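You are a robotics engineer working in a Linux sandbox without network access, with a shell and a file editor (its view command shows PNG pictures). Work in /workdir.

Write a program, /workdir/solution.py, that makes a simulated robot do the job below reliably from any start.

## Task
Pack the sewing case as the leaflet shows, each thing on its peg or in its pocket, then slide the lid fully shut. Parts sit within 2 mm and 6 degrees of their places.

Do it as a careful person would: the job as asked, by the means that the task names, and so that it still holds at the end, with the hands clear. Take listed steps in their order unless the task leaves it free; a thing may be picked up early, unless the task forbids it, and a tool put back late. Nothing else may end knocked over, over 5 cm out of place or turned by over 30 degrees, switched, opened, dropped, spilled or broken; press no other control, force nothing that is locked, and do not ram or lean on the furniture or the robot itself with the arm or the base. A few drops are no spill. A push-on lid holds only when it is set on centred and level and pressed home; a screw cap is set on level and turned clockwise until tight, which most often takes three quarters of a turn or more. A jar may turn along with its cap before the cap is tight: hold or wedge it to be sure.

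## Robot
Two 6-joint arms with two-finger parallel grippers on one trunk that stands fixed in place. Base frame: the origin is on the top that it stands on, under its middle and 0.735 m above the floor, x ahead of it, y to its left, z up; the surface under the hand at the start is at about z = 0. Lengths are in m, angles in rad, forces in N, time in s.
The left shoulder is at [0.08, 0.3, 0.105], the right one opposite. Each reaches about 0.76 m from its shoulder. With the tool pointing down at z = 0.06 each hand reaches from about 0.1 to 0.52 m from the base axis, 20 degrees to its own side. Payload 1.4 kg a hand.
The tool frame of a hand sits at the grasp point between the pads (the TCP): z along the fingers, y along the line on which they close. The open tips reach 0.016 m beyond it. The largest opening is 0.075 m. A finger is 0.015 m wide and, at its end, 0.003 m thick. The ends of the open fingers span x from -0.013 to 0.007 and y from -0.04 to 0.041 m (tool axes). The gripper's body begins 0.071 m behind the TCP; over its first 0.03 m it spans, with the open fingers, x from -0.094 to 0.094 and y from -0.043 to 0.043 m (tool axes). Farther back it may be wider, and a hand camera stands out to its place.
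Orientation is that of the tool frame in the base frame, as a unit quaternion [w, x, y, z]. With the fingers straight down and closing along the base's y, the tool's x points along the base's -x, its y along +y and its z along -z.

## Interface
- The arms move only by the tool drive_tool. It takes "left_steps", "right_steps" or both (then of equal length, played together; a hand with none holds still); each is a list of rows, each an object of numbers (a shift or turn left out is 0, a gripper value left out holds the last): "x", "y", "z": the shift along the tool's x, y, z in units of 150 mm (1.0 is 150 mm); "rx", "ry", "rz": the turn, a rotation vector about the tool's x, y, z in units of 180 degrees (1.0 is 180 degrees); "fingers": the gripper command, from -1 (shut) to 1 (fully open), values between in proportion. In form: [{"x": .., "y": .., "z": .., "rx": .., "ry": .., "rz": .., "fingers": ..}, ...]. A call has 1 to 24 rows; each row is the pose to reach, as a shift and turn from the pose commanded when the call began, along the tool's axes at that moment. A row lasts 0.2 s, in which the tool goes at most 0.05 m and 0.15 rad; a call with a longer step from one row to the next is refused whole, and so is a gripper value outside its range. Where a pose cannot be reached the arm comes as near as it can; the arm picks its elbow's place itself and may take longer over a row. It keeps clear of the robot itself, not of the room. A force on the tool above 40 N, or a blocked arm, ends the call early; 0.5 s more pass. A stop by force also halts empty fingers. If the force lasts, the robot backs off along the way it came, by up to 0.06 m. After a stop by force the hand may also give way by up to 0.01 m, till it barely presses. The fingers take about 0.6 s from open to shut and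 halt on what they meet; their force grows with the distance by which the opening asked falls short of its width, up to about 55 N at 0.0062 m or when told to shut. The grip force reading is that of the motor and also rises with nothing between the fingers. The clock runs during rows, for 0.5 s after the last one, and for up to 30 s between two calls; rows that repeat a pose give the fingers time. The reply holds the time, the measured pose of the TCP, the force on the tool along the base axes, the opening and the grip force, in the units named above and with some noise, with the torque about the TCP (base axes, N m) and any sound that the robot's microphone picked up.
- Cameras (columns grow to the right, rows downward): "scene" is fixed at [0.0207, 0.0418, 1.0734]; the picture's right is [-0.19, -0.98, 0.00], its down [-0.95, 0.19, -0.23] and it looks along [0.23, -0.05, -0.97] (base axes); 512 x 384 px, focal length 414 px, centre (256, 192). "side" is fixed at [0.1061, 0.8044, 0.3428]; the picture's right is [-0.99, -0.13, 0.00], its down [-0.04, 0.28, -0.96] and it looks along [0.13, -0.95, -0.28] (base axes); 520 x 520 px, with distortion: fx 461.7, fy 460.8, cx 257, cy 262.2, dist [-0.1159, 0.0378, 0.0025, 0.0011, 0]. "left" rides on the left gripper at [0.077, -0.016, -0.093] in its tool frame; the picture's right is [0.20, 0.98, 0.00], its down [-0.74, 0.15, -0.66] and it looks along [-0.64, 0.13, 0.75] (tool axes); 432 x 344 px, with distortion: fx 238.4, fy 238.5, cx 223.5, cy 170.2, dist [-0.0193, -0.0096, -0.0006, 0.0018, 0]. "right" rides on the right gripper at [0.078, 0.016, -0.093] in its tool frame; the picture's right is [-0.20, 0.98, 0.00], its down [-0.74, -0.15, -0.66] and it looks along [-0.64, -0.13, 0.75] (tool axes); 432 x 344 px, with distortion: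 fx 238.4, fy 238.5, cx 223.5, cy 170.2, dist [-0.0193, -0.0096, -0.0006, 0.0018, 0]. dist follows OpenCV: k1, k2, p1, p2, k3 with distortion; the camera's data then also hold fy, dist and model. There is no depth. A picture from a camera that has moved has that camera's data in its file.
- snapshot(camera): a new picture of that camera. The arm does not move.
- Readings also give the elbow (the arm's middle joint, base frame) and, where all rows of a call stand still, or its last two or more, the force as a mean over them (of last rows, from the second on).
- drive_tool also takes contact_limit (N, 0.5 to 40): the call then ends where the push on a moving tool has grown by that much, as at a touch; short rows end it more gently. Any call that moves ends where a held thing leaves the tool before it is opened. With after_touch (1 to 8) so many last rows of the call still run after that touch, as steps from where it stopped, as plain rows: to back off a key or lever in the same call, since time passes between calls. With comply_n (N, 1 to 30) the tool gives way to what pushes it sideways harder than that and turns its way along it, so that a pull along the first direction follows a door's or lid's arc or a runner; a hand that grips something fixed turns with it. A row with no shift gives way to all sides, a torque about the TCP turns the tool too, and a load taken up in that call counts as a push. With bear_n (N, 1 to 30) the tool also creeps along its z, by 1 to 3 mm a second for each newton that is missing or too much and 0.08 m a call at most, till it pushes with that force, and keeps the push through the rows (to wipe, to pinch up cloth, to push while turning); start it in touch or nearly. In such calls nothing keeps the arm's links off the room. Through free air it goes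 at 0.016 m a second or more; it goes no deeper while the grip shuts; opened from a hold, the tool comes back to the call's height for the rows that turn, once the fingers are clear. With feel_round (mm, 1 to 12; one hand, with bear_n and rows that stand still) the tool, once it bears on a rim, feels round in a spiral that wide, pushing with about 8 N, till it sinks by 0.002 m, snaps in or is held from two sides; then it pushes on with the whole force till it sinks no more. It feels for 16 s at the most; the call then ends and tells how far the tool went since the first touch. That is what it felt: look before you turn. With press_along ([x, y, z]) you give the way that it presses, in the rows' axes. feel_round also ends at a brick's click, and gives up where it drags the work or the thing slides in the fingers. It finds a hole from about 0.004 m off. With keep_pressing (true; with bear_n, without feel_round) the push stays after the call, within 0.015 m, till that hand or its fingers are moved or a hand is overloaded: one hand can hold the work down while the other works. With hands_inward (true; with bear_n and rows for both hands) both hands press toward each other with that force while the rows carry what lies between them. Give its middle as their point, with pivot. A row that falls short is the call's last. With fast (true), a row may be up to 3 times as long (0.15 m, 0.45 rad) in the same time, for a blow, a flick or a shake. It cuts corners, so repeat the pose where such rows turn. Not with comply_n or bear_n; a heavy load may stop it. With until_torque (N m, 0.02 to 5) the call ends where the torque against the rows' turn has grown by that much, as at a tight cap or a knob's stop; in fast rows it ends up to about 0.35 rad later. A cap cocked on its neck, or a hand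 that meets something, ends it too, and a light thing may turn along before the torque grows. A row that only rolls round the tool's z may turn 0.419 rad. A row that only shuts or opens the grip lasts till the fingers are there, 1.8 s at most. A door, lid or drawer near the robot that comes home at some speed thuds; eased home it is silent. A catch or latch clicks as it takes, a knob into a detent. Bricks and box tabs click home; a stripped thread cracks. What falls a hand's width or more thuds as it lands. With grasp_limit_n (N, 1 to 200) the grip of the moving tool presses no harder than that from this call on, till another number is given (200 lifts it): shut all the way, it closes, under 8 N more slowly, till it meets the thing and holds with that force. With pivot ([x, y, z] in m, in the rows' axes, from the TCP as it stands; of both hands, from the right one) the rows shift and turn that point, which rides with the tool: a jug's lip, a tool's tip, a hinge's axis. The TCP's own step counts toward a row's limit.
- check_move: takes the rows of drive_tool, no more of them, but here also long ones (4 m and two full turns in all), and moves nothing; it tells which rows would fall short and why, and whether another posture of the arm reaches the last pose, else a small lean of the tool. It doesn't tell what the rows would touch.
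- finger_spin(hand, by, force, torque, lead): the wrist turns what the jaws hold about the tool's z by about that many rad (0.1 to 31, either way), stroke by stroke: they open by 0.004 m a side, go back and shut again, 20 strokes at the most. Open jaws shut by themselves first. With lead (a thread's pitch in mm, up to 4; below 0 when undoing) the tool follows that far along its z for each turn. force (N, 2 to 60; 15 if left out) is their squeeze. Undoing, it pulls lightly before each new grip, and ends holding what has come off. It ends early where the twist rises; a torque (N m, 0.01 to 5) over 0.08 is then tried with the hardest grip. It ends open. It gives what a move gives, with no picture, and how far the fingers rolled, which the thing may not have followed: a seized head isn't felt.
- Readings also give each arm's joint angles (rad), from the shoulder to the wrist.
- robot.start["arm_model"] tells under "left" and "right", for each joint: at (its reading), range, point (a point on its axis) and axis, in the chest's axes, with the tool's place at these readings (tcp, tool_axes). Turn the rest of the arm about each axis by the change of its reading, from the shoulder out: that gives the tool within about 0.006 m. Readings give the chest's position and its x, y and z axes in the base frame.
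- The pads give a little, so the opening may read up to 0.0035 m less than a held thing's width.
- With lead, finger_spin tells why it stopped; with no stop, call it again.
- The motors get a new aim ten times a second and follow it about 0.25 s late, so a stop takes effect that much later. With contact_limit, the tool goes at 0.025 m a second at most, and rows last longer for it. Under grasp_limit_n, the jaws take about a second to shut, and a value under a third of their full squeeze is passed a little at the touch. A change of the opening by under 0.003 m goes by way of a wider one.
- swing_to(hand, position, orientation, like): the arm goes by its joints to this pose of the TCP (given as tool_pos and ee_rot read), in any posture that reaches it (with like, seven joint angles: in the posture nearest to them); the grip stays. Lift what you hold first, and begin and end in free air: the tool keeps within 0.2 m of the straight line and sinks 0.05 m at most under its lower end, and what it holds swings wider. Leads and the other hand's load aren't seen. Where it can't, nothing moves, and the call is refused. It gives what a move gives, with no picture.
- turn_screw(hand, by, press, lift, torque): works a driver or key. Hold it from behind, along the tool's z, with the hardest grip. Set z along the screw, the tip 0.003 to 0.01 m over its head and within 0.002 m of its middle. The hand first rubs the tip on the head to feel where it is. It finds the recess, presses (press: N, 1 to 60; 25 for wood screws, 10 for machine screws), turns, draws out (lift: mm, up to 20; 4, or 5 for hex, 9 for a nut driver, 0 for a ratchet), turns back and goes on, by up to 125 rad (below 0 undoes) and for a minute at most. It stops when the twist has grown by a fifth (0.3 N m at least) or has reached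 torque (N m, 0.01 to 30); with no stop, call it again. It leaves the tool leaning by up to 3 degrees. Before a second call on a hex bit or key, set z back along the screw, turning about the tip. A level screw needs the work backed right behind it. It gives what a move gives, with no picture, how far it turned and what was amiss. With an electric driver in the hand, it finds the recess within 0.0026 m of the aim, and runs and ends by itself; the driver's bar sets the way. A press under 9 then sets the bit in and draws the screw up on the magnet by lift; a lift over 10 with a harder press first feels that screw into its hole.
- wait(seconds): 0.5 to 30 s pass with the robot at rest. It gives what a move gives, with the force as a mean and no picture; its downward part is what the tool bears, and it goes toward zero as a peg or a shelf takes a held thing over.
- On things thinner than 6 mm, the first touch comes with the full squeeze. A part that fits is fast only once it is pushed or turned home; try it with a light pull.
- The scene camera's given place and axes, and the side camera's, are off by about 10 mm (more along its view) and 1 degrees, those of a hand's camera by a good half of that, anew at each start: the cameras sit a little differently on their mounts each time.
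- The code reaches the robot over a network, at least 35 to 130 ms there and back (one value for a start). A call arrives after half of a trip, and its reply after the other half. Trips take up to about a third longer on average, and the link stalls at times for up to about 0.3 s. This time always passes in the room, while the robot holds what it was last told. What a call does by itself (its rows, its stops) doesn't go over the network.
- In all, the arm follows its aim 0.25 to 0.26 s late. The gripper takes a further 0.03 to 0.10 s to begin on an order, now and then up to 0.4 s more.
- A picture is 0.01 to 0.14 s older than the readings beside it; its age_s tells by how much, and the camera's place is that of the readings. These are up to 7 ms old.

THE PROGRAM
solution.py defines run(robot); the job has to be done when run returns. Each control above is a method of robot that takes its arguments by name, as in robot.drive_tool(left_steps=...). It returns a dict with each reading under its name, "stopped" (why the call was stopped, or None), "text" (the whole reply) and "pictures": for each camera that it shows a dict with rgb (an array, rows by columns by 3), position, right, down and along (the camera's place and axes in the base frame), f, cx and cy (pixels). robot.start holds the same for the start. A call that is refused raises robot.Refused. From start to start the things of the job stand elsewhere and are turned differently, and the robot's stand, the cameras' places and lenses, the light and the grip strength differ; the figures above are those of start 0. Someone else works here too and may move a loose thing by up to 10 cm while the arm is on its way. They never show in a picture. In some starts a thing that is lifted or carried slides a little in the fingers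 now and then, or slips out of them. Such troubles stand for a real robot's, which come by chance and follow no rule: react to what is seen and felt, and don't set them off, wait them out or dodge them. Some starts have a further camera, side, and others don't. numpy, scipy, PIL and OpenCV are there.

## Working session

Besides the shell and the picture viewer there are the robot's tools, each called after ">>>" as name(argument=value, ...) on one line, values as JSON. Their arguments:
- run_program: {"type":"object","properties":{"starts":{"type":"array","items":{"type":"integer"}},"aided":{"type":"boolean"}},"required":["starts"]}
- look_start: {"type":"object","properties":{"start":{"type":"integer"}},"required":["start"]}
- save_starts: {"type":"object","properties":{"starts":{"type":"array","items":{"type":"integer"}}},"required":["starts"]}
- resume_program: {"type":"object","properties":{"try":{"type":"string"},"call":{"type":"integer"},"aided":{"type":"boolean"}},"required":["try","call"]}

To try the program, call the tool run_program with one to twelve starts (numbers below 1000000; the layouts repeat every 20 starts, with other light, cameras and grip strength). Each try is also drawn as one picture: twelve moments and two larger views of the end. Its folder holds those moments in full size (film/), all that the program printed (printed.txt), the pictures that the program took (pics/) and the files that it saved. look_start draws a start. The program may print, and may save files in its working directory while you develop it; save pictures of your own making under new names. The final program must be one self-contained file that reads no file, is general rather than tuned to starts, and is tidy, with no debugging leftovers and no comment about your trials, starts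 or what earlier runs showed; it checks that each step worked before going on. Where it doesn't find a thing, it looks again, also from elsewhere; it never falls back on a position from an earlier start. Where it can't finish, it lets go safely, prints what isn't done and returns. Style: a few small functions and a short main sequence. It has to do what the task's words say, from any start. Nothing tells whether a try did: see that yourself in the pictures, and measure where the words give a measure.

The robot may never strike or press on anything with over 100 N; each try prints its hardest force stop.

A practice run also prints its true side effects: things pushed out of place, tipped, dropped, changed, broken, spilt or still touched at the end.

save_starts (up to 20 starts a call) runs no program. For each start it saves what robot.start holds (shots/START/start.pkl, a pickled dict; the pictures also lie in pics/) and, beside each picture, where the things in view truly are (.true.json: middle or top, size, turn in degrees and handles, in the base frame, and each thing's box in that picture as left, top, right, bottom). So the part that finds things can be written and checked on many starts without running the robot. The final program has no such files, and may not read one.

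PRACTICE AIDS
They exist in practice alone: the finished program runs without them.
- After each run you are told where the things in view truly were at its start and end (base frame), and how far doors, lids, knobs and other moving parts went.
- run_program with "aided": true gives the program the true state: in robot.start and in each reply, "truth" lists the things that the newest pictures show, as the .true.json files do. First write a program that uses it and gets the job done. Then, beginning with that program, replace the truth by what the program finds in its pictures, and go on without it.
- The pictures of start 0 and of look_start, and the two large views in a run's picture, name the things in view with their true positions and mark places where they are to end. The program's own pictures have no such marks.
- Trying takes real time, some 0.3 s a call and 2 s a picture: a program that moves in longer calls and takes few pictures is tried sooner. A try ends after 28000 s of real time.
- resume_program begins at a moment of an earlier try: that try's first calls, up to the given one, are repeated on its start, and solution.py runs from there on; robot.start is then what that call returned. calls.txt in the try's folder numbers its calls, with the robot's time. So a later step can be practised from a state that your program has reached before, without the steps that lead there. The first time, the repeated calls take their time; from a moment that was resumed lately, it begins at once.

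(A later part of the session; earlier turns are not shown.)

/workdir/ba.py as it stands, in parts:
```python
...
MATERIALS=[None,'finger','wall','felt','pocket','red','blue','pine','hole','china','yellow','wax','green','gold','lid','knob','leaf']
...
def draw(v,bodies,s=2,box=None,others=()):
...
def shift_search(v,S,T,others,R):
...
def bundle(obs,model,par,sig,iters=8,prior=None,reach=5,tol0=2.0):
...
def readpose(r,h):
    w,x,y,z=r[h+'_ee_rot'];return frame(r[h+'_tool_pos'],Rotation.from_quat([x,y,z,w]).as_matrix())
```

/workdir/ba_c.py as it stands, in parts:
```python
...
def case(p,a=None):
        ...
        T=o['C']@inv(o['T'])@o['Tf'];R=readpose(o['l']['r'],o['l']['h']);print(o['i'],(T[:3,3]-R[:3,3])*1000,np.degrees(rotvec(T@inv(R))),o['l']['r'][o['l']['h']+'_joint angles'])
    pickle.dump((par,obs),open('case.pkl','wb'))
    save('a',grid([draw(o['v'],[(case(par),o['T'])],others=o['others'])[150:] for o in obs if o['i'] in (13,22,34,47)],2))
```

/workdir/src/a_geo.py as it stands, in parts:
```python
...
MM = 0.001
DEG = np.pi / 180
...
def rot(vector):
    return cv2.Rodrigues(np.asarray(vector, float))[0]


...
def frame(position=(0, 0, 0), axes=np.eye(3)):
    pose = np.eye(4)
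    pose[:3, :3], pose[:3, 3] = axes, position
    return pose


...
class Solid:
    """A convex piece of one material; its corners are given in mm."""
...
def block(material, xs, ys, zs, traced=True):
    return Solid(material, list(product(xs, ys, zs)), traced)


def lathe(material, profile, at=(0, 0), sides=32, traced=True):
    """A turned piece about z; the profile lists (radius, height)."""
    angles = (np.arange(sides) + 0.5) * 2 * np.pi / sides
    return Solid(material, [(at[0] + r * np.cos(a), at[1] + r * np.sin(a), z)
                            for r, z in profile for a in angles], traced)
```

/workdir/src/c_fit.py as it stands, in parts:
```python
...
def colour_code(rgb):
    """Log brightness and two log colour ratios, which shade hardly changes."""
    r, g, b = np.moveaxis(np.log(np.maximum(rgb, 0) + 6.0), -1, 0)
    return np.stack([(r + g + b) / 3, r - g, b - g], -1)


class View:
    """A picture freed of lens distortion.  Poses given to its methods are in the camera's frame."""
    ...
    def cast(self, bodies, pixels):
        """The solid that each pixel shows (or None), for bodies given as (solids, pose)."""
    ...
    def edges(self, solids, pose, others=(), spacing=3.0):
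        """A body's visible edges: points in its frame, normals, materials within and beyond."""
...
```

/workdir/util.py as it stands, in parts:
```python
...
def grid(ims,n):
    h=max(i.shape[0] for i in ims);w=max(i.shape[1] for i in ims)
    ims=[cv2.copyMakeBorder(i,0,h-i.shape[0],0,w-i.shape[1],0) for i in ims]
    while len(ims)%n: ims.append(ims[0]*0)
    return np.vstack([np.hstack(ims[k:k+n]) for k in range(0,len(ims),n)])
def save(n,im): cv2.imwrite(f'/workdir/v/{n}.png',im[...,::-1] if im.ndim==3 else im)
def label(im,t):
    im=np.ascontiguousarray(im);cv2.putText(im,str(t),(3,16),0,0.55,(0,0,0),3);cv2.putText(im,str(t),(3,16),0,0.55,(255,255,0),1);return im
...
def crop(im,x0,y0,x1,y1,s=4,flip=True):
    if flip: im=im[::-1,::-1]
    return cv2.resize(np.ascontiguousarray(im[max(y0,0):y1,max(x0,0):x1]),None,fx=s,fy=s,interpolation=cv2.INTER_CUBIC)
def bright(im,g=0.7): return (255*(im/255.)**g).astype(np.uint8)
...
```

View /workdir/start0/pics/000_scene.png

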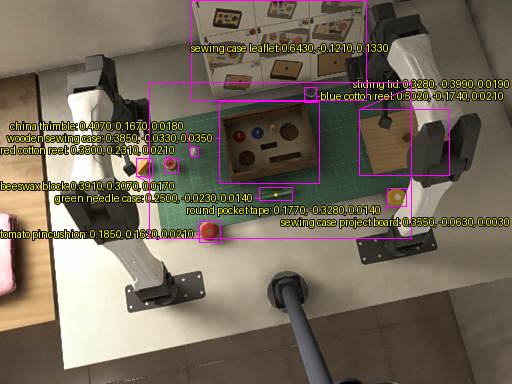

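```bash
cd /workdir && cat > t.py <<'E'
from util import *
ims=[]
for r in ('008_start8','008_start11'):
    log=pickle.load(open(f'runs/{r}/log.pkl','rb'))[0]
    for i,l in enumerate(log):
        print(r,i,l['tag'],l['h'],np.round(l['r'][l['h']+'_tool_pos'],3))
        if l['tag']!='scene':ims.append(label(cv2.resize(bright(l['pic']['rgb'])[::-1,::-1],None,fx=.6,fy=.6,interpolation=cv2.INTER_AREA),i))
save('a',grid(ims,7))
E
python3 t.py; ls runs/008_start9
```

```text
008_start8 0 scene right [ 0.113 -0.444  0.124]
008_start8 1 red cotton reel left [0.241 0.347 0.072]
008_start8 2 red cotton reel left [0.266 0.35  0.063]
008_start8 3 china thimble left [0.471 0.395 0.071]
008_start8 4 china thimble left [0.495 0.4   0.054]
008_start8 5 tomato pincushion left [0.334 0.387 0.068]
008_start8 6 tomato pincushion left [0.356 0.392 0.06 ]
008_start8 7 beeswax block left [0.445 0.324 0.071]
008_start8 8 beeswax block left [0.47  0.324 0.057]
008_start8 9 green needle case left [0.237 0.059 0.071]
008_start8 10 green needle case left [0.239 0.057 0.069]
008_start8 11 green needle case left [0.235 0.058 0.095]
008_start8 12 green needle case left [0.236 0.062 0.129]
008_start8 13 blue cotton reel right [ 0.226 -0.049  0.067]
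008_start8 14 blue cotton reel right [ 0.242 -0.028  0.058]
008_start8 15 round pocket tape right [ 0.14  -0.135  0.069]
008_start8 16 sliding lid right [ 0.391 -0.308  0.071]
008_start8 17 sliding lid right [ 0.414 -0.308  0.058]
008_start8 18 sliding lid right [ 0.388 -0.306  0.094]
008_start8 19 sliding lid right [ 0.386 -0.302  0.131]
008_start11 0 scene right [ 0.112 -0.443  0.123]
008_start11 1 red cotton reel left [0.199 0.32  0.069]
008_start11 2 blue cotton reel left [0.189 0.132 0.069]
008_start11 3 blue cotton reel left [0.203 0.112 0.061]
008_start11 4 china thimble left [0.251 0.13  0.08 ]
008_start11 5 china thimble left [0.264 0.133 0.064]
008_start11 6 tomato pincushion left [0.41  0.226 0.072]
008_start11 7 tomato pincushion left [0.433 0.221 0.057]
008_start11 8 beeswax block left [0.424 0.349 0.071]
008_start11 9 beeswax block left [0.449 0.352 0.057]
008_start11 10 green needle case left [0.225 0.048 0.07 ]
008_start11 11 green needle case left [0.226 0.042 0.058]
008_start11 12 green needle case left [0.224 0.049 0.095]
008_start11 13 green needle case left [0.224 0.051 0.13 ]
008_start11 14 round pocket tape right [ 0.146 -0.013  0.07 ]
008_start11 15 round pocket tape right [0.154 0.01  0.059]
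008_start11 16 sliding lid right [ 0.235 -0.323  0.069]
calls.txt
film
film.png
pics
printed.txt
solution.py
```

View /workdir/v/a.png

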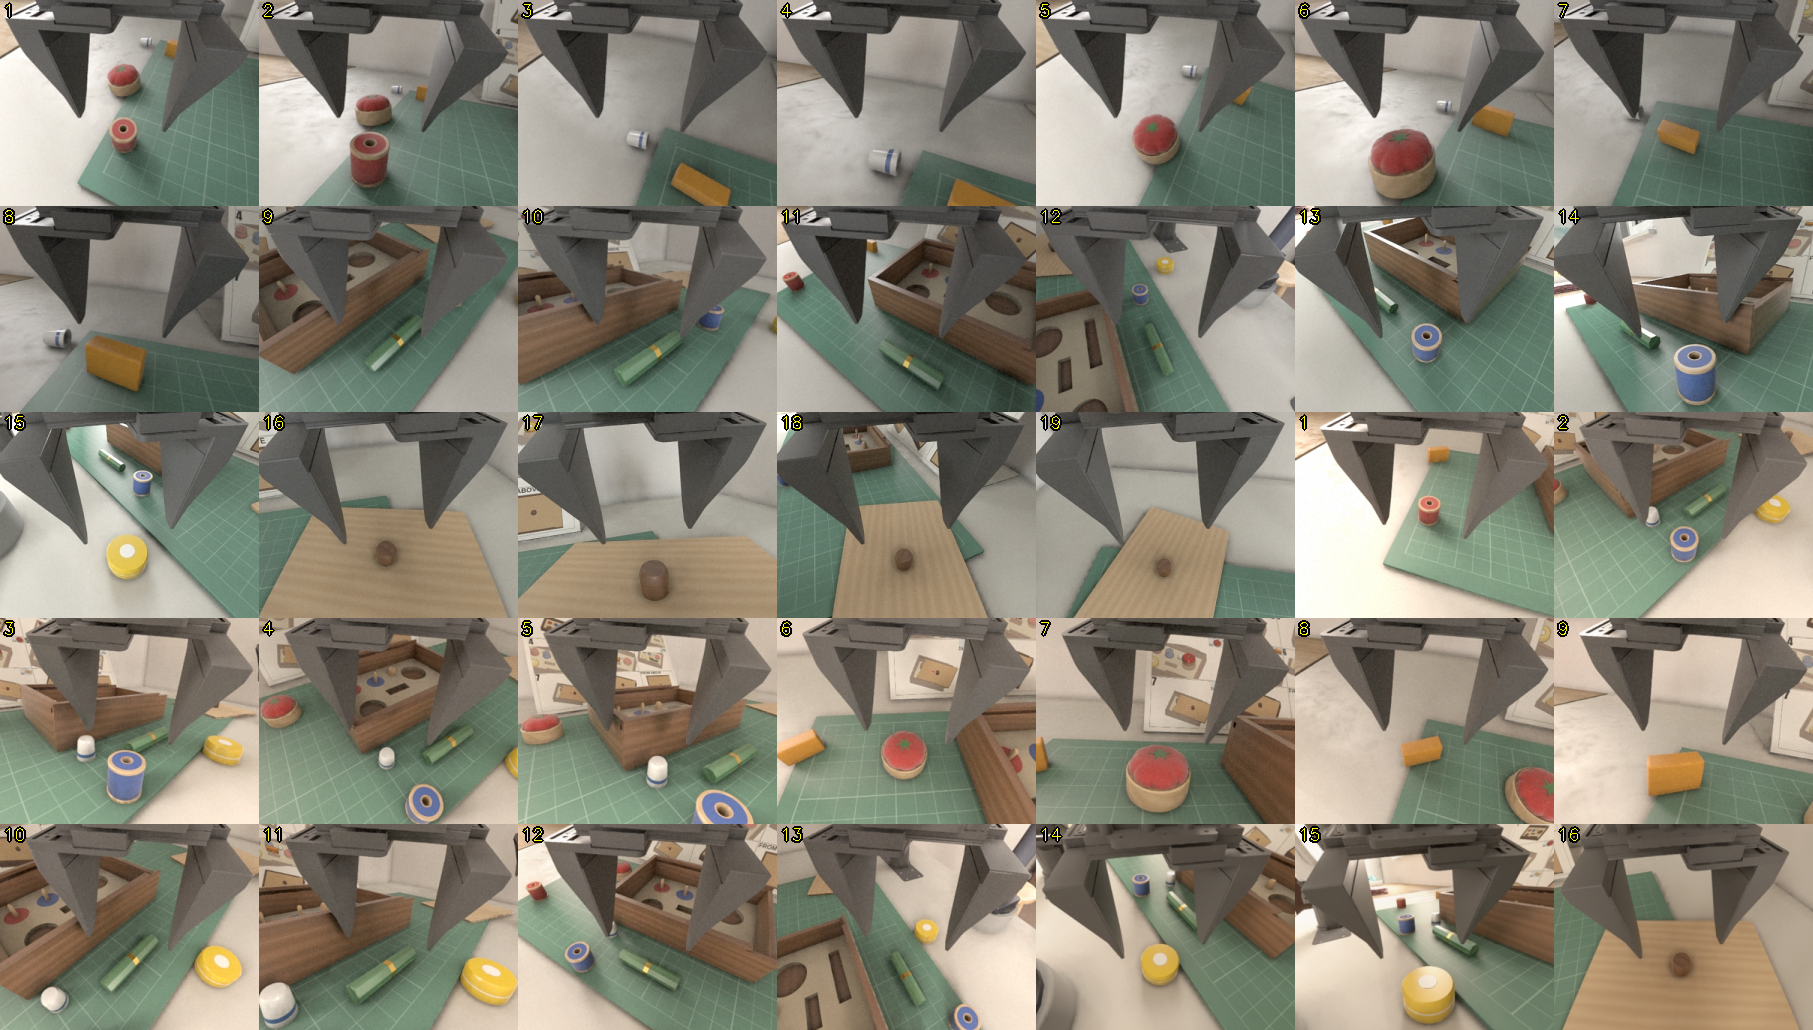

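```bash
cd /workdir && cat > t.py <<'E'
from util import *
L={r:pickle.load(open(f'runs/008_start{r}/log.pkl','rb'))[0] for r in (8,11)}
ims=[]
for r,i,x,y in [(8,2,370-259,160),(8,14,1695-1554,375-206),(8,4,885-777,160),(11,5,657-518,772-618),(11,11,280-259,1003-824),(8,6,1403-1295,160),(11,7,1158-1036,778-618),(8,8,115,362-206),(11,9,1675-1554,775-618),(8,10,650-518,360-206),(11,11,382-259,975-824),(11,15,1428-1295,995-824),(8,17,654-518,580-412),(11,3,125,775-618),(8,9,392-259,345-206)]:
    x=int(x/.6);y=int(y/.6)
    ims.append(crop(bright(L[r][i]['pic']['rgb']),x-65,y-60,x+65,y+60,3))
save('a',grid(ims,5))
log=pickle.load(open('runs/005_start16/log.pkl','rb'))
print([(i,l['tag']) for i,l in enumerate(log)])
E
python3 t.py
```

```text
[(0, 'fing'), (1, 'fing'), (2, 'fing'), (3, 'fing'), (4, 'fing'), (5, 'fing'), (6, 'fing'), (7, 'fing'), (8, 'fing'), (9, 'fing'), (10, 'scene'), (11, 'case'), (12, 'case'), (13, 'case'), (14, 'case'), (15, 'case'), (16, 'case'), (17, 'case'), (18, 'case'), (19, 'case'), (20, 'case'), (21, 'case'), (22, 'red cotton reel'), (23, 'red cotton reel'), (24, 'china thimble'), (25, 'china thimble'), (26, 'tomato pincushion'), (27, 'tomato pincushion'), (28, 'beeswax block'), (29, 'beeswax block'), (30, 'green needle case'), (31, 'green needle case'), (32, 'case'), (33, 'case'), (34, 'case'), (35, 'case'), (36, 'case'), (37, 'case'), (38, 'case'), (39, 'case'), (40, 'case'), (41, 'case'), (42, 'blue cotton reel'), (43, 'blue cotton reel'), (44, 'round pocket tape'), (45, 'round pocket tape'), (46, 'sliding lid'), (47, 'sliding lid')]
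```

View /workdir/v/a.png

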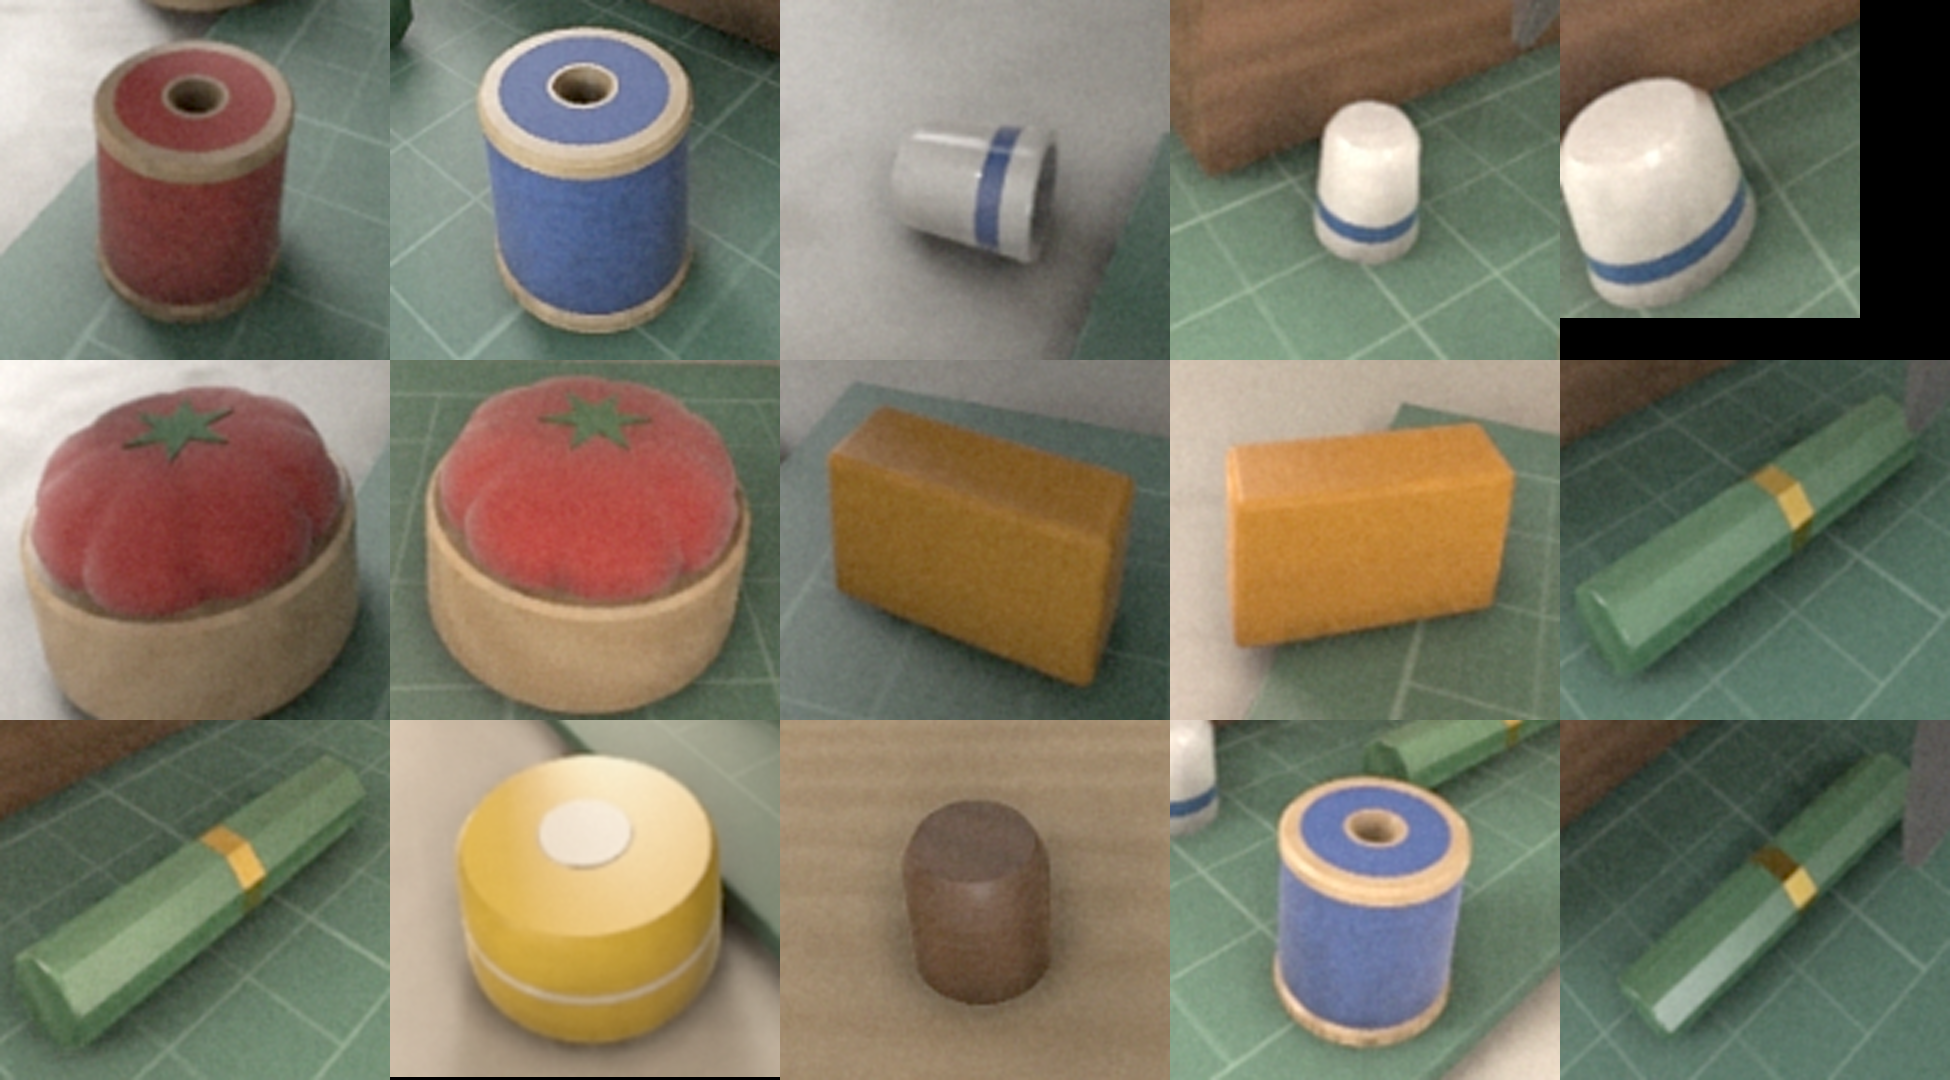

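```bash
cd /workdir && cat > ba_i.py <<'E'
from ba import *
from ba_c import F,fp,fing
import os
def reel(p,c):
    R=15.05;ch=p['ch']
    return [lathe('pine',[(R-ch,0),(R,ch),(R,p['f0'])]),lathe(c,[(p['tr'],p['f0']),(p['tr'],p['f1'])]),lathe('pine',[(R,p['f1']),(R,30-ch),(R-ch,30)]),
      lathe(c,[(p['ar'],29),(p['ar'],30+p['az'])]),lathe('hole',[(p['hr'],29),(p['hr'],30.02+p['az'])])]
def thimble(p,a):
    r=lambda z:p['r0']+(p['r1']-p['r0'])*z/p['z1']
    return [lathe('china',[(p['r0'],0),(p['r1'],p['z1']),(p['r2'],24)]),lathe('blue',[(r(p['b0'])+.03,p['b0']),(r(p['b1'])+.03,p['b1'])]),lathe('china',[(r(p['b1'])+.04,p['b1']),(p['r1']+.02,p['z1']),(p['r2']+.02,24.02)])]
def cushion(p,a):
    R=26.08
    return [lathe('pine',[(R-.5,0),(R,.5),(R,p['h']-.7),(R-.7,p['h'])]),lathe('red',[(p['r0'],p['h']),(p['r1'],p['h']+4),(p['r2'],p['h']+9),(p['r3'],p['t'])])]
def tape(p,a):
    R=22.07;c=p['ch']
    return [lathe('yellow',[(R-c,0),(R,c),(R,p['h']-c),(R-c,p['h'])]),lathe('china',[(p['r'],p['h']-1),(p['r'],p['t'])])]
def wax(p,a):
    c=p['ch'];D=np.array([p['a'],p['b'],p['h']]);P=[]
    for s in product((1,-1),repeat=3):
        for k in range(3):P.append(s*(D-c+c*np.eye(3)[k])+[0,0,p['h']])
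    return [Solid('wax',P)]
def needle(p,a):
    o=lambda x,r:[(x,r/np.cos(np.pi/8)*np.cos(t),8+r/np.cos(np.pi/8)*np.sin(t)) for t in (np.arange(8)+.5)*np.pi/4]
    c=p['ch'];r=p['r']
    return [Solid('green',o(-42,r-c)+o(-42+c,r)+o(p['b0'],r)),Solid('gold',o(p['b0'],r+.03)+o(p['b1'],r+.03)),Solid('green',o(42,r-c)+o(42-c,r)+o(p['b1'],r))]
def lid(p,a):
    return [block('lid',(-111,111),(-p['w'],p['w']),(0,p['t'])),lathe('knob',[(p['r'],p['t']),(p['r'],p['h']-p['c']),(p['r']-p['c'],p['h'])],(p['x'],0))]
M={'red cotton reel':(reel,'red',15),'blue cotton reel':(reel,'blue',15),'china thimble':(thimble,0,12),'tomato pincushion':(cushion,0,16.5),'round pocket tape':(tape,0,11),'beeswax block':(wax,0,14),'green needle case':(needle,0,8),'sliding lid':(lid,0,12.5)}
PAR={reel:dict(ch=.8,f0=2.5,f1=27.5,tr=14.3,ar=12,az=.05,hr=4.7),thimble:dict(r0=10,r1=8,z1=22,r2=6.5,b0=4,b1=7.5),cushion:dict(h=19,r0=23.5,r1=23.5,r2=20,r3=11,t=32.5),tape:dict(ch=.8,h=21.5,r=8,t=22),wax:dict(a=22,b=8,h=14,ch=.7),needle:dict(r=8,ch=1,b0=4,b1=9),lid:dict(w=78.5,t=5,r=9,h=25,c=1.5,x=0)}
if __name__=='__main__':
    logs={8:pickle.load(open('runs/008_start8/log.pkl','rb'))[0],11:pickle.load(open('runs/008_start11/log.pkl','rb'))[0],16:pickle.load(open('runs/005_start16/log.pkl','rb'))}
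    FT=pickle.load(open('fing.pkl','rb'))[1];out={};ims=[]
    for m,par in PAR.items():
        obs=[]
        for s,log in logs.items():
            for i,l in enumerate(log):
                if l['tag'] not in M or M[l['tag']][0]!=m:continue
                _,a,hz=M[l['tag']];t=l['truth'][l['tag']];v=View(l['pic']);Tf=FT[8+2*s+(l['h']=='right')]
                if m==thimble and s==8:continue
                yaw=t.get('yaw',0)*DEG+(np.pi/2 if m==needle else 0)
                C=frame(np.array(t['centre'])-Z*hz*MM,rot(Z*yaw));ot=[(F,Tf)];W=Tf@inv(readpose(l['r'],l['h']))
                obs.append(dict(v=v,s=s,i=i,arg=a,others=ot,up=W[:3,2],x=(W@C)[:3,0],T=shift_search(v,m(par,a),W@C,ot,20)))
        prior=lambda o,T:np.r_[(T[:3,2]-o['up'])/0.06,(T[:3,0]-o['x'])/0.3]
        print(m.__name__);bundle(obs,m,par,{},10,prior,10,6)
        bundle(obs,m,par,{k:1 for k in par},10,prior,6,3);bundle(obs,m,par,{k:.5 for k in par},6,prior,4,1)
        out[m.__name__]=(par,obs)
        k=np.argsort([-len(o['r']) for o in obs])
        for j in list(k[:3])+[k[-1]]:o=obs[j];ims.append(cv2.resize(draw(o['v'],[(m(par,o['arg']),o['T'])],3 if m!=lid else 1,400,o['others']),(280,280),interpolation=cv2.INTER_AREA))
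    pickle.dump(out,open('items.pkl','wb'));save('a',grid([ims[4*j+i] for i in range(4) for j in range(7)],7))
E
time python3 ba_i.py
```

```text
reel

score [0.49 0.54 0.75 0.62 0.66 0.64 0.49 0.62 0.57 0.62 0.63] rms 0.21
ch=0.50(0.13) f0=3.54(0.13) f1=27.64(0.24) tr=14.59(0.06) ar=11.98(0.05) az=0.11(0.12) hr=5.03(0.05)
score [0.54 0.72 0.82 0.78 0.68 0.78 0.76 0.82 0.81 0.7  0.8 ] rms 0.16
ch=0.51(0.13) f0=3.58(0.12) f1=27.66(0.22) tr=14.60(0.06) ar=11.97(0.05) az=0.11(0.11) hr=5.03(0.05)
score [0.55 0.72 0.82 0.77 0.68 0.78 0.77 0.82 0.81 0.7  0.8 ] rms 0.16/workdir/ba.py:31: RuntimeWarning: Mean of empty slice.
  u=(uv-uv.mean(0))@rot([0,0,a])[:2,:2].T*sc+uv.mean(0)
numpy/_core/_methods.py:136: RuntimeWarning: invalid value encountered in divide
  ret = um.true_divide(
Traceback (most recent call last):
  File "/workdir/ba_i.py", line 42, in <module>
    obs.append(dict(v=v,s=s,i=i,arg=a,others=ot,up=W[:3,2],x=(W@C)[:3,0],T=shift_search(v,m(par,a),W@C,ot,20)))
                                                                           ~~~~~~~~~~~~^^^^^^^^^^^^^^^^^^^^^^
  File "/workdir/ba.py", line 33, in shift_search
    g=cv2.remap(gx,m,None,0)*N[:,:1]+cv2.remap(gy,m,None,0)*N[:,1:]
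      ~~~~~~~~~^^^^^^^^^^^^^
cv2.error: OpenCV(4.12.0) /io/opencv/modules/imgproc/src/imgwarp.cpp:1703: error: (-215:Assertion failed) !_map1.empty() in function 'remap'


real	0m3.509s
user	0m3.449s
sys	0m0.218s
```

View /workdir/v/a.png

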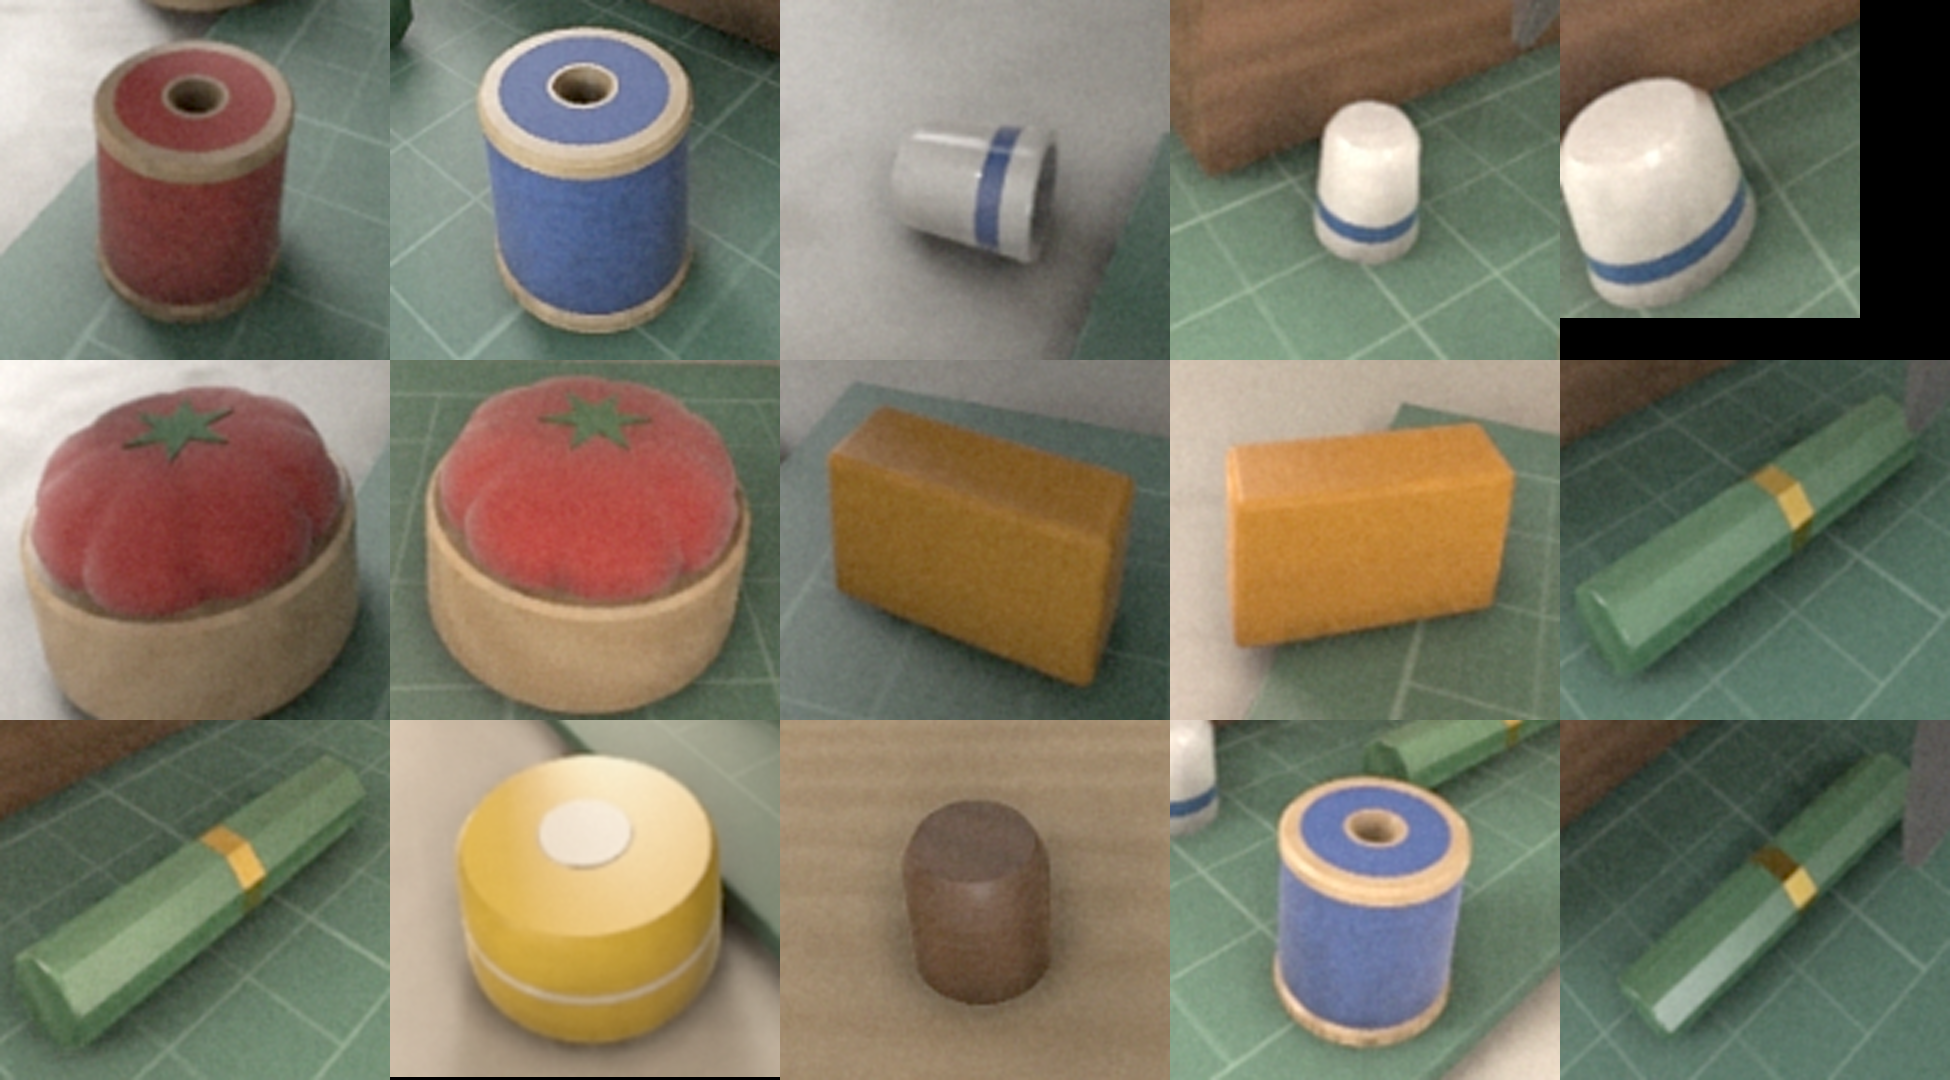

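```bash
cd /workdir && python3 - <<'E'
s=open('ba_i.py').read()
s=s.replace("                obs.append(dict(v=v,s=s","                if len(v.edges(m(par,a),W@C,ot)[0])<10:continue\n                obs.append(dict(v=v,s=s")
s=s.replace("b0=4,b1=9","b0=-2.5,b1=2.5")
open('ba_i.py','w').write(s)
E
time python3 ba_i.py | grep -v '^$' | awk 'NR%6==1||NR%6==5||NR%6==0'
```

```text
reel
ch=0.51(0.13) f0=3.58(0.12) f1=27.66(0.22) tr=14.60(0.06) ar=11.97(0.05) az=0.11(0.11) hr=5.03(0.05)
score [0.55 0.72 0.82 0.77 0.68 0.78 0.77 0.82 0.81 0.7  0.8 ] rms 0.16
thimble
r0=10.46(0.26) r1=8.72(0.22) z1=21.22(0.40) r2=6.67(0.41) b0=4.50(0.23) b1=8.19(0.28)
score [0.82 0.87] rms 0.13
cushion
h=18.15(0.20) r0=23.39(0.14) r1=23.65(0.11) r2=20.70(0.21) r3=10.98(0.46) t=32.47(0.35)
score [0.47 0.49 0.67 0.61] rms 0.22
tape
ch=1.34(0.25) h=21.52(0.41) r=7.95(0.12) t=22.18(0.28)
score [0.83 0.76 0.56 0.79 0.76] rms 0.16
wax
a=21.96(0.35) b=7.96(0.18) h=14.04(0.25) ch=1.21(0.21)
score [0.89 0.86 0.87 0.86] rms 0.12
needle
r=7.80(0.05) ch=0.69(0.31) b0=-3.20(0.20) b1=3.11(0.18)
score [0.38 0.58 0.5  0.52 0.62 0.7  0.56 0.67 0.63 0.58] rms 0.18
lid
w=78.67(0.18) t=4.81(0.42) r=10.28(0.10) h=25.19(0.42) c=1.57(0.42) x=-0.15(0.20)
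score [0.77 0.62 0.86 0.8  0.76 0.93 0.89] rms 0.11Traceback (most recent call last):
  File "/workdir/ba_i.py", line 50, in <module>
    pickle.dump(out,open('items.pkl','wb'));save('a',grid([ims[4*j+i] for i in range(4) for j in range(7)],7))
                                                           ~~~^^^^^^^
IndexError: list index out of range

real	0m8.695s
user	0m8.531s
sys	0m0.500s
```

View /workdir/v/a.png

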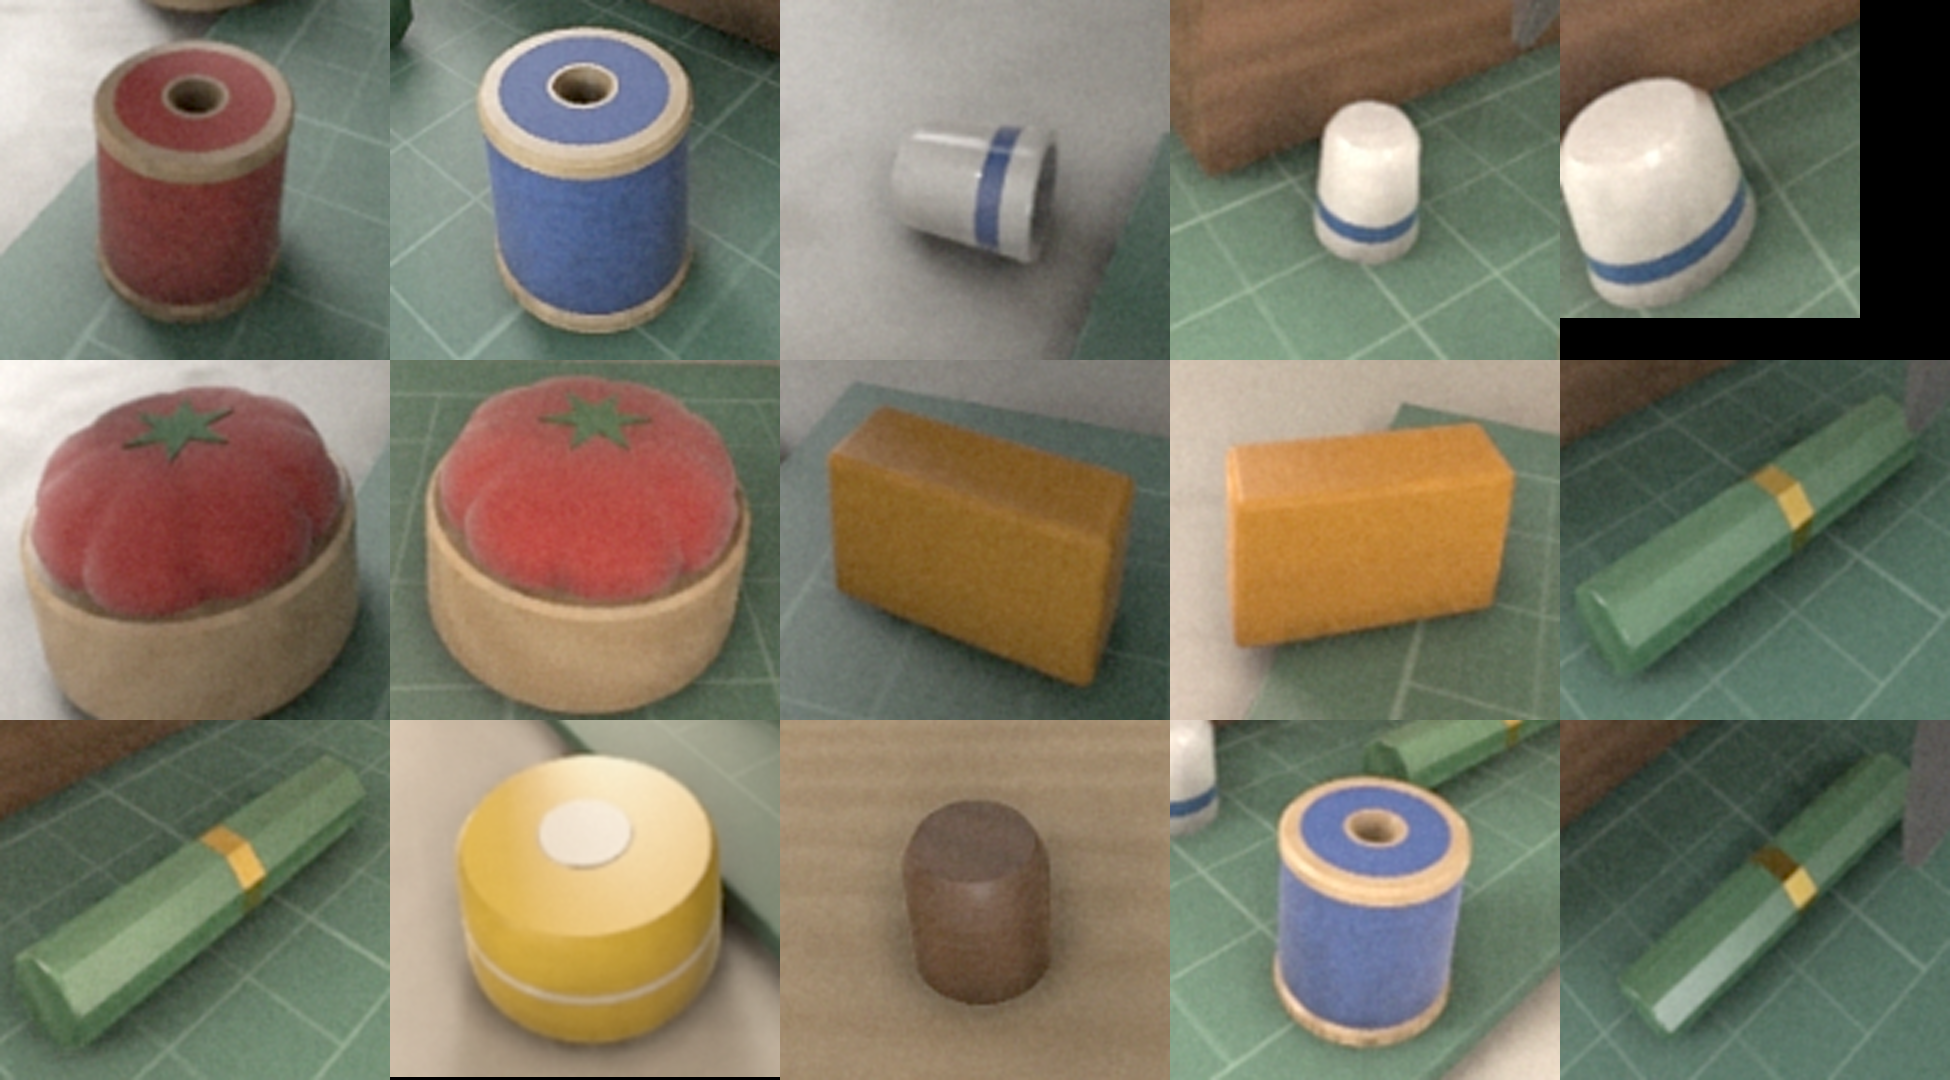

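```bash
cd /workdir && sed -i 's/for j in list(k\[:3\])+\[k\[-1\]\]/for j in [k[0],k[1],k[-1]]/; s/ims\[4\*j+i\] for i in range(4)/ims[3*j+i] for i in range(3)/' ba_i.py && python3 ba_i.py >/dev/null && echo ok
```

```text
ok
```

View /workdir/v/a.png

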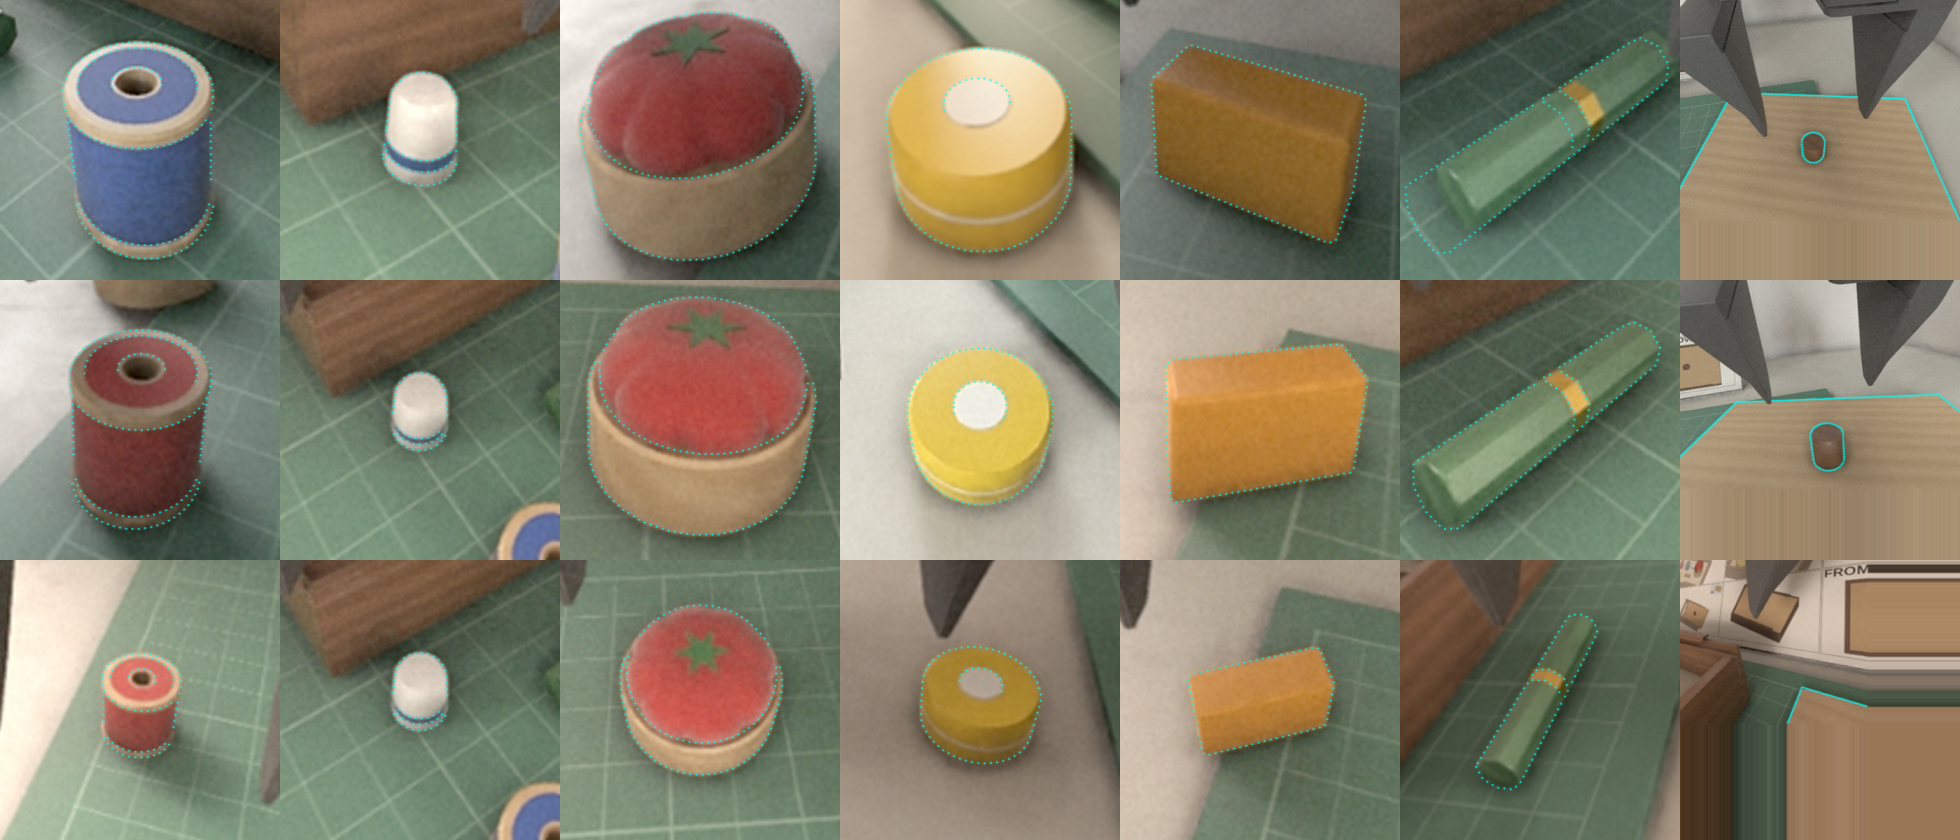

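```bash
cd /workdir
cat > t.py <<'E'
from ba_i import *
import ba_c
out=pickle.load(open('items.pkl','rb'));cp,cobs=pickle.load(open('case.pkl','rb'))
from collections import defaultdict
R=defaultdict(list)
G=np.stack(np.meshgrid(np.arange(432.),np.arange(344.)),-1)
def stats(v,S,T,ot,tag):
    seen=v.cast([(S,T),*ot],G.reshape(-1,2));lab=np.array([MATERIALS.index(s and s.material) if s is None or s.traced else 0 for s in seen]).reshape(344,432)
    c=colour_code(cv2.blur(v.rgb,(3,1)));f=np.median(c[lab==1],0)
    for m in np.unique(lab):
        k=cv2.erode((lab==m).astype(np.uint8),np.ones((3,3)))>0
        if m and k.sum()>8:R[MATERIALS[m],tag].append(c[k][np.random.randint(k.sum(),size=300)])
for n,(par,obs) in out.items():
    for o in obs:
        if o['score']>.45:stats(o['v'],globals()[n](par,o['arg']),o['T'],o['others'],o['s'])
for o in cobs[::2]:stats(o['v'],ba_c.case(cp),o['T'],o['others'],16)
for k in sorted(R):
    A=np.vstack(R[k]);print(k,len(R[k]),*[np.percentile(A[:,j],[5,50,95]).round(2) for j in range(3)])
E
python3 t.py
```

```text
('blue', 8) 2 [3.95 4.5  4.72] [-0.3  -0.2  -0.11] [0.26 0.41 0.48]
('blue', 11) 3 [4.12 4.58 4.7 ] [-0.35 -0.17 -0.03] [0.23 0.36 0.47]
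('blue', 16) 14 [3.6  3.9  4.23] [-0.18 -0.11  0.06] [0.19 0.42 0.47]
('china', 8) 1 [5.44 5.45 5.47] [0.   0.01 0.02] [-0.09 -0.06 -0.05]
('china', 11) 4 [5.11 5.28 5.45] [0.05 0.08 0.11] [-0.17 -0.11 -0.09]
('china', 16) 2 [4.89 4.95 4.98] [0.11 0.12 0.15] [-0.2  -0.13 -0.11]
('felt', 16) 13 [3.9  4.4  4.77] [0.19 0.22 0.25] [-0.33 -0.3  -0.24]
('finger', 8) 16 [3.3  3.94 4.3 ] [-0.03  0.03  0.09] [-0.14 -0.06 -0.02]
('finger', 11) 16 [3.7  4.13 4.42] [0.07 0.11 0.16] [-0.2  -0.14 -0.09]
('finger', 16) 23 [3.52 3.95 4.22] [0.11 0.15 0.21] [-0.2  -0.14 -0.09]
('gold', 8) 3 [3.92 4.27 4.98] [-0.44 -0.29  0.26] [-0.94 -0.38 -0.28]
('gold', 11) 4 [3.7  4.46 5.23] [0.13 0.31 0.5 ] [-1.35 -0.93 -0.68]
('gold', 16) 2 [3.5  4.41 4.53] [0.02 0.35 0.4 ] [-1.16 -0.87 -0.68]
('green', 8) 3 [3.92 4.25 4.61] [-0.4  -0.31 -0.13] [-0.42 -0.32 -0.15]
('green', 11) 4 [4.08 4.45 4.86] [-0.33 -0.23 -0.11] [-0.49 -0.4  -0.28]
('green', 16) 2 [3.53 4.17 4.41] [-0.33 -0.2  -0.1 ] [-0.53 -0.42 -0.37]
('hole', 8) 4 [2.49 3.77 4.79] [0.13 0.26 0.45] [-0.62 -0.34 -0.14]
('hole', 11) 3 [3.2  4.34 4.98] [0.23 0.31 0.47] [-0.75 -0.39 -0.2 ]
('hole', 16) 4 [2.49 4.03 4.84] [0.26 0.36 0.54] [-0.64 -0.41 -0.22]
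('knob', 8) 4 [3.74 4.01 4.18] [0.25 0.33 0.38] [-0.45 -0.31 -0.21]
('knob', 11) 1 [3.75 3.9  4.03] [0.43 0.45 0.49] [-0.56 -0.44 -0.39]
('lid', 8) 4 [4.55 4.71 4.82] [0.18 0.2  0.22] [-0.35 -0.32 -0.29]
('lid', 11) 1 [4.54 4.7  4.85] [0.26 0.29 0.32] [-0.43 -0.41 -0.39]
('lid', 16) 2 [4.49 4.59 4.68] [0.29 0.31 0.33] [-0.4  -0.38 -0.35]
('pine', 8) 6 [3.97 4.71 5.13] [0.11 0.19 0.25] [-0.36 -0.26 -0.14]
('pine', 11) 5 [4.55 5.04 5.24] [0.2  0.25 0.33] [-0.41 -0.33 -0.25]
('pine', 16) 16 [3.77 4.52 4.9 ] [0.27 0.33 0.4 ] [-0.45 -0.39 -0.28]
('pocket', 16) 13 [3.05 3.62 4.01] [0.25 0.39 0.46] [-0.46 -0.33 -0.25]
('red', 8) 4 [3.56 4.05 4.53] [0.36 0.8  1.11] [-0.25 -0.08 -0.03]
('red', 11) 3 [4.08 4.36 4.73] [0.45 0.87 1.14] [-0.3  -0.15 -0.1 ]
('red', 16) 12 [3.31 3.69 4.37] [0.62 1.1  1.26] [-0.31 -0.21 -0.14]
('wall', 16) 13 [3.05 3.81 4.46] [0.3  0.43 0.53] [-0.54 -0.4  -0.26]
('wax', 8) 2 [3.9  4.14 4.45] [0.37 0.42 0.46] [-1.14 -0.91 -0.52]
('wax', 11) 2 [4.3  4.51 4.75] [0.44 0.5  0.53] [-1.17 -0.99 -0.69]
('yellow', 8) 1 [4.69 4.93 5.08] [0.16 0.19 0.2 ] [-1.22 -1.03 -0.68]
('yellow', 11) 2 [4.36 4.74 5.28] [0.16 0.28 0.32] [-1.33 -1.   -0.33]
('yellow', 16) 2 [3.86 4.31 4.45] [0.27 0.32 0.35] [-1.39 -1.21 -0.57]
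```

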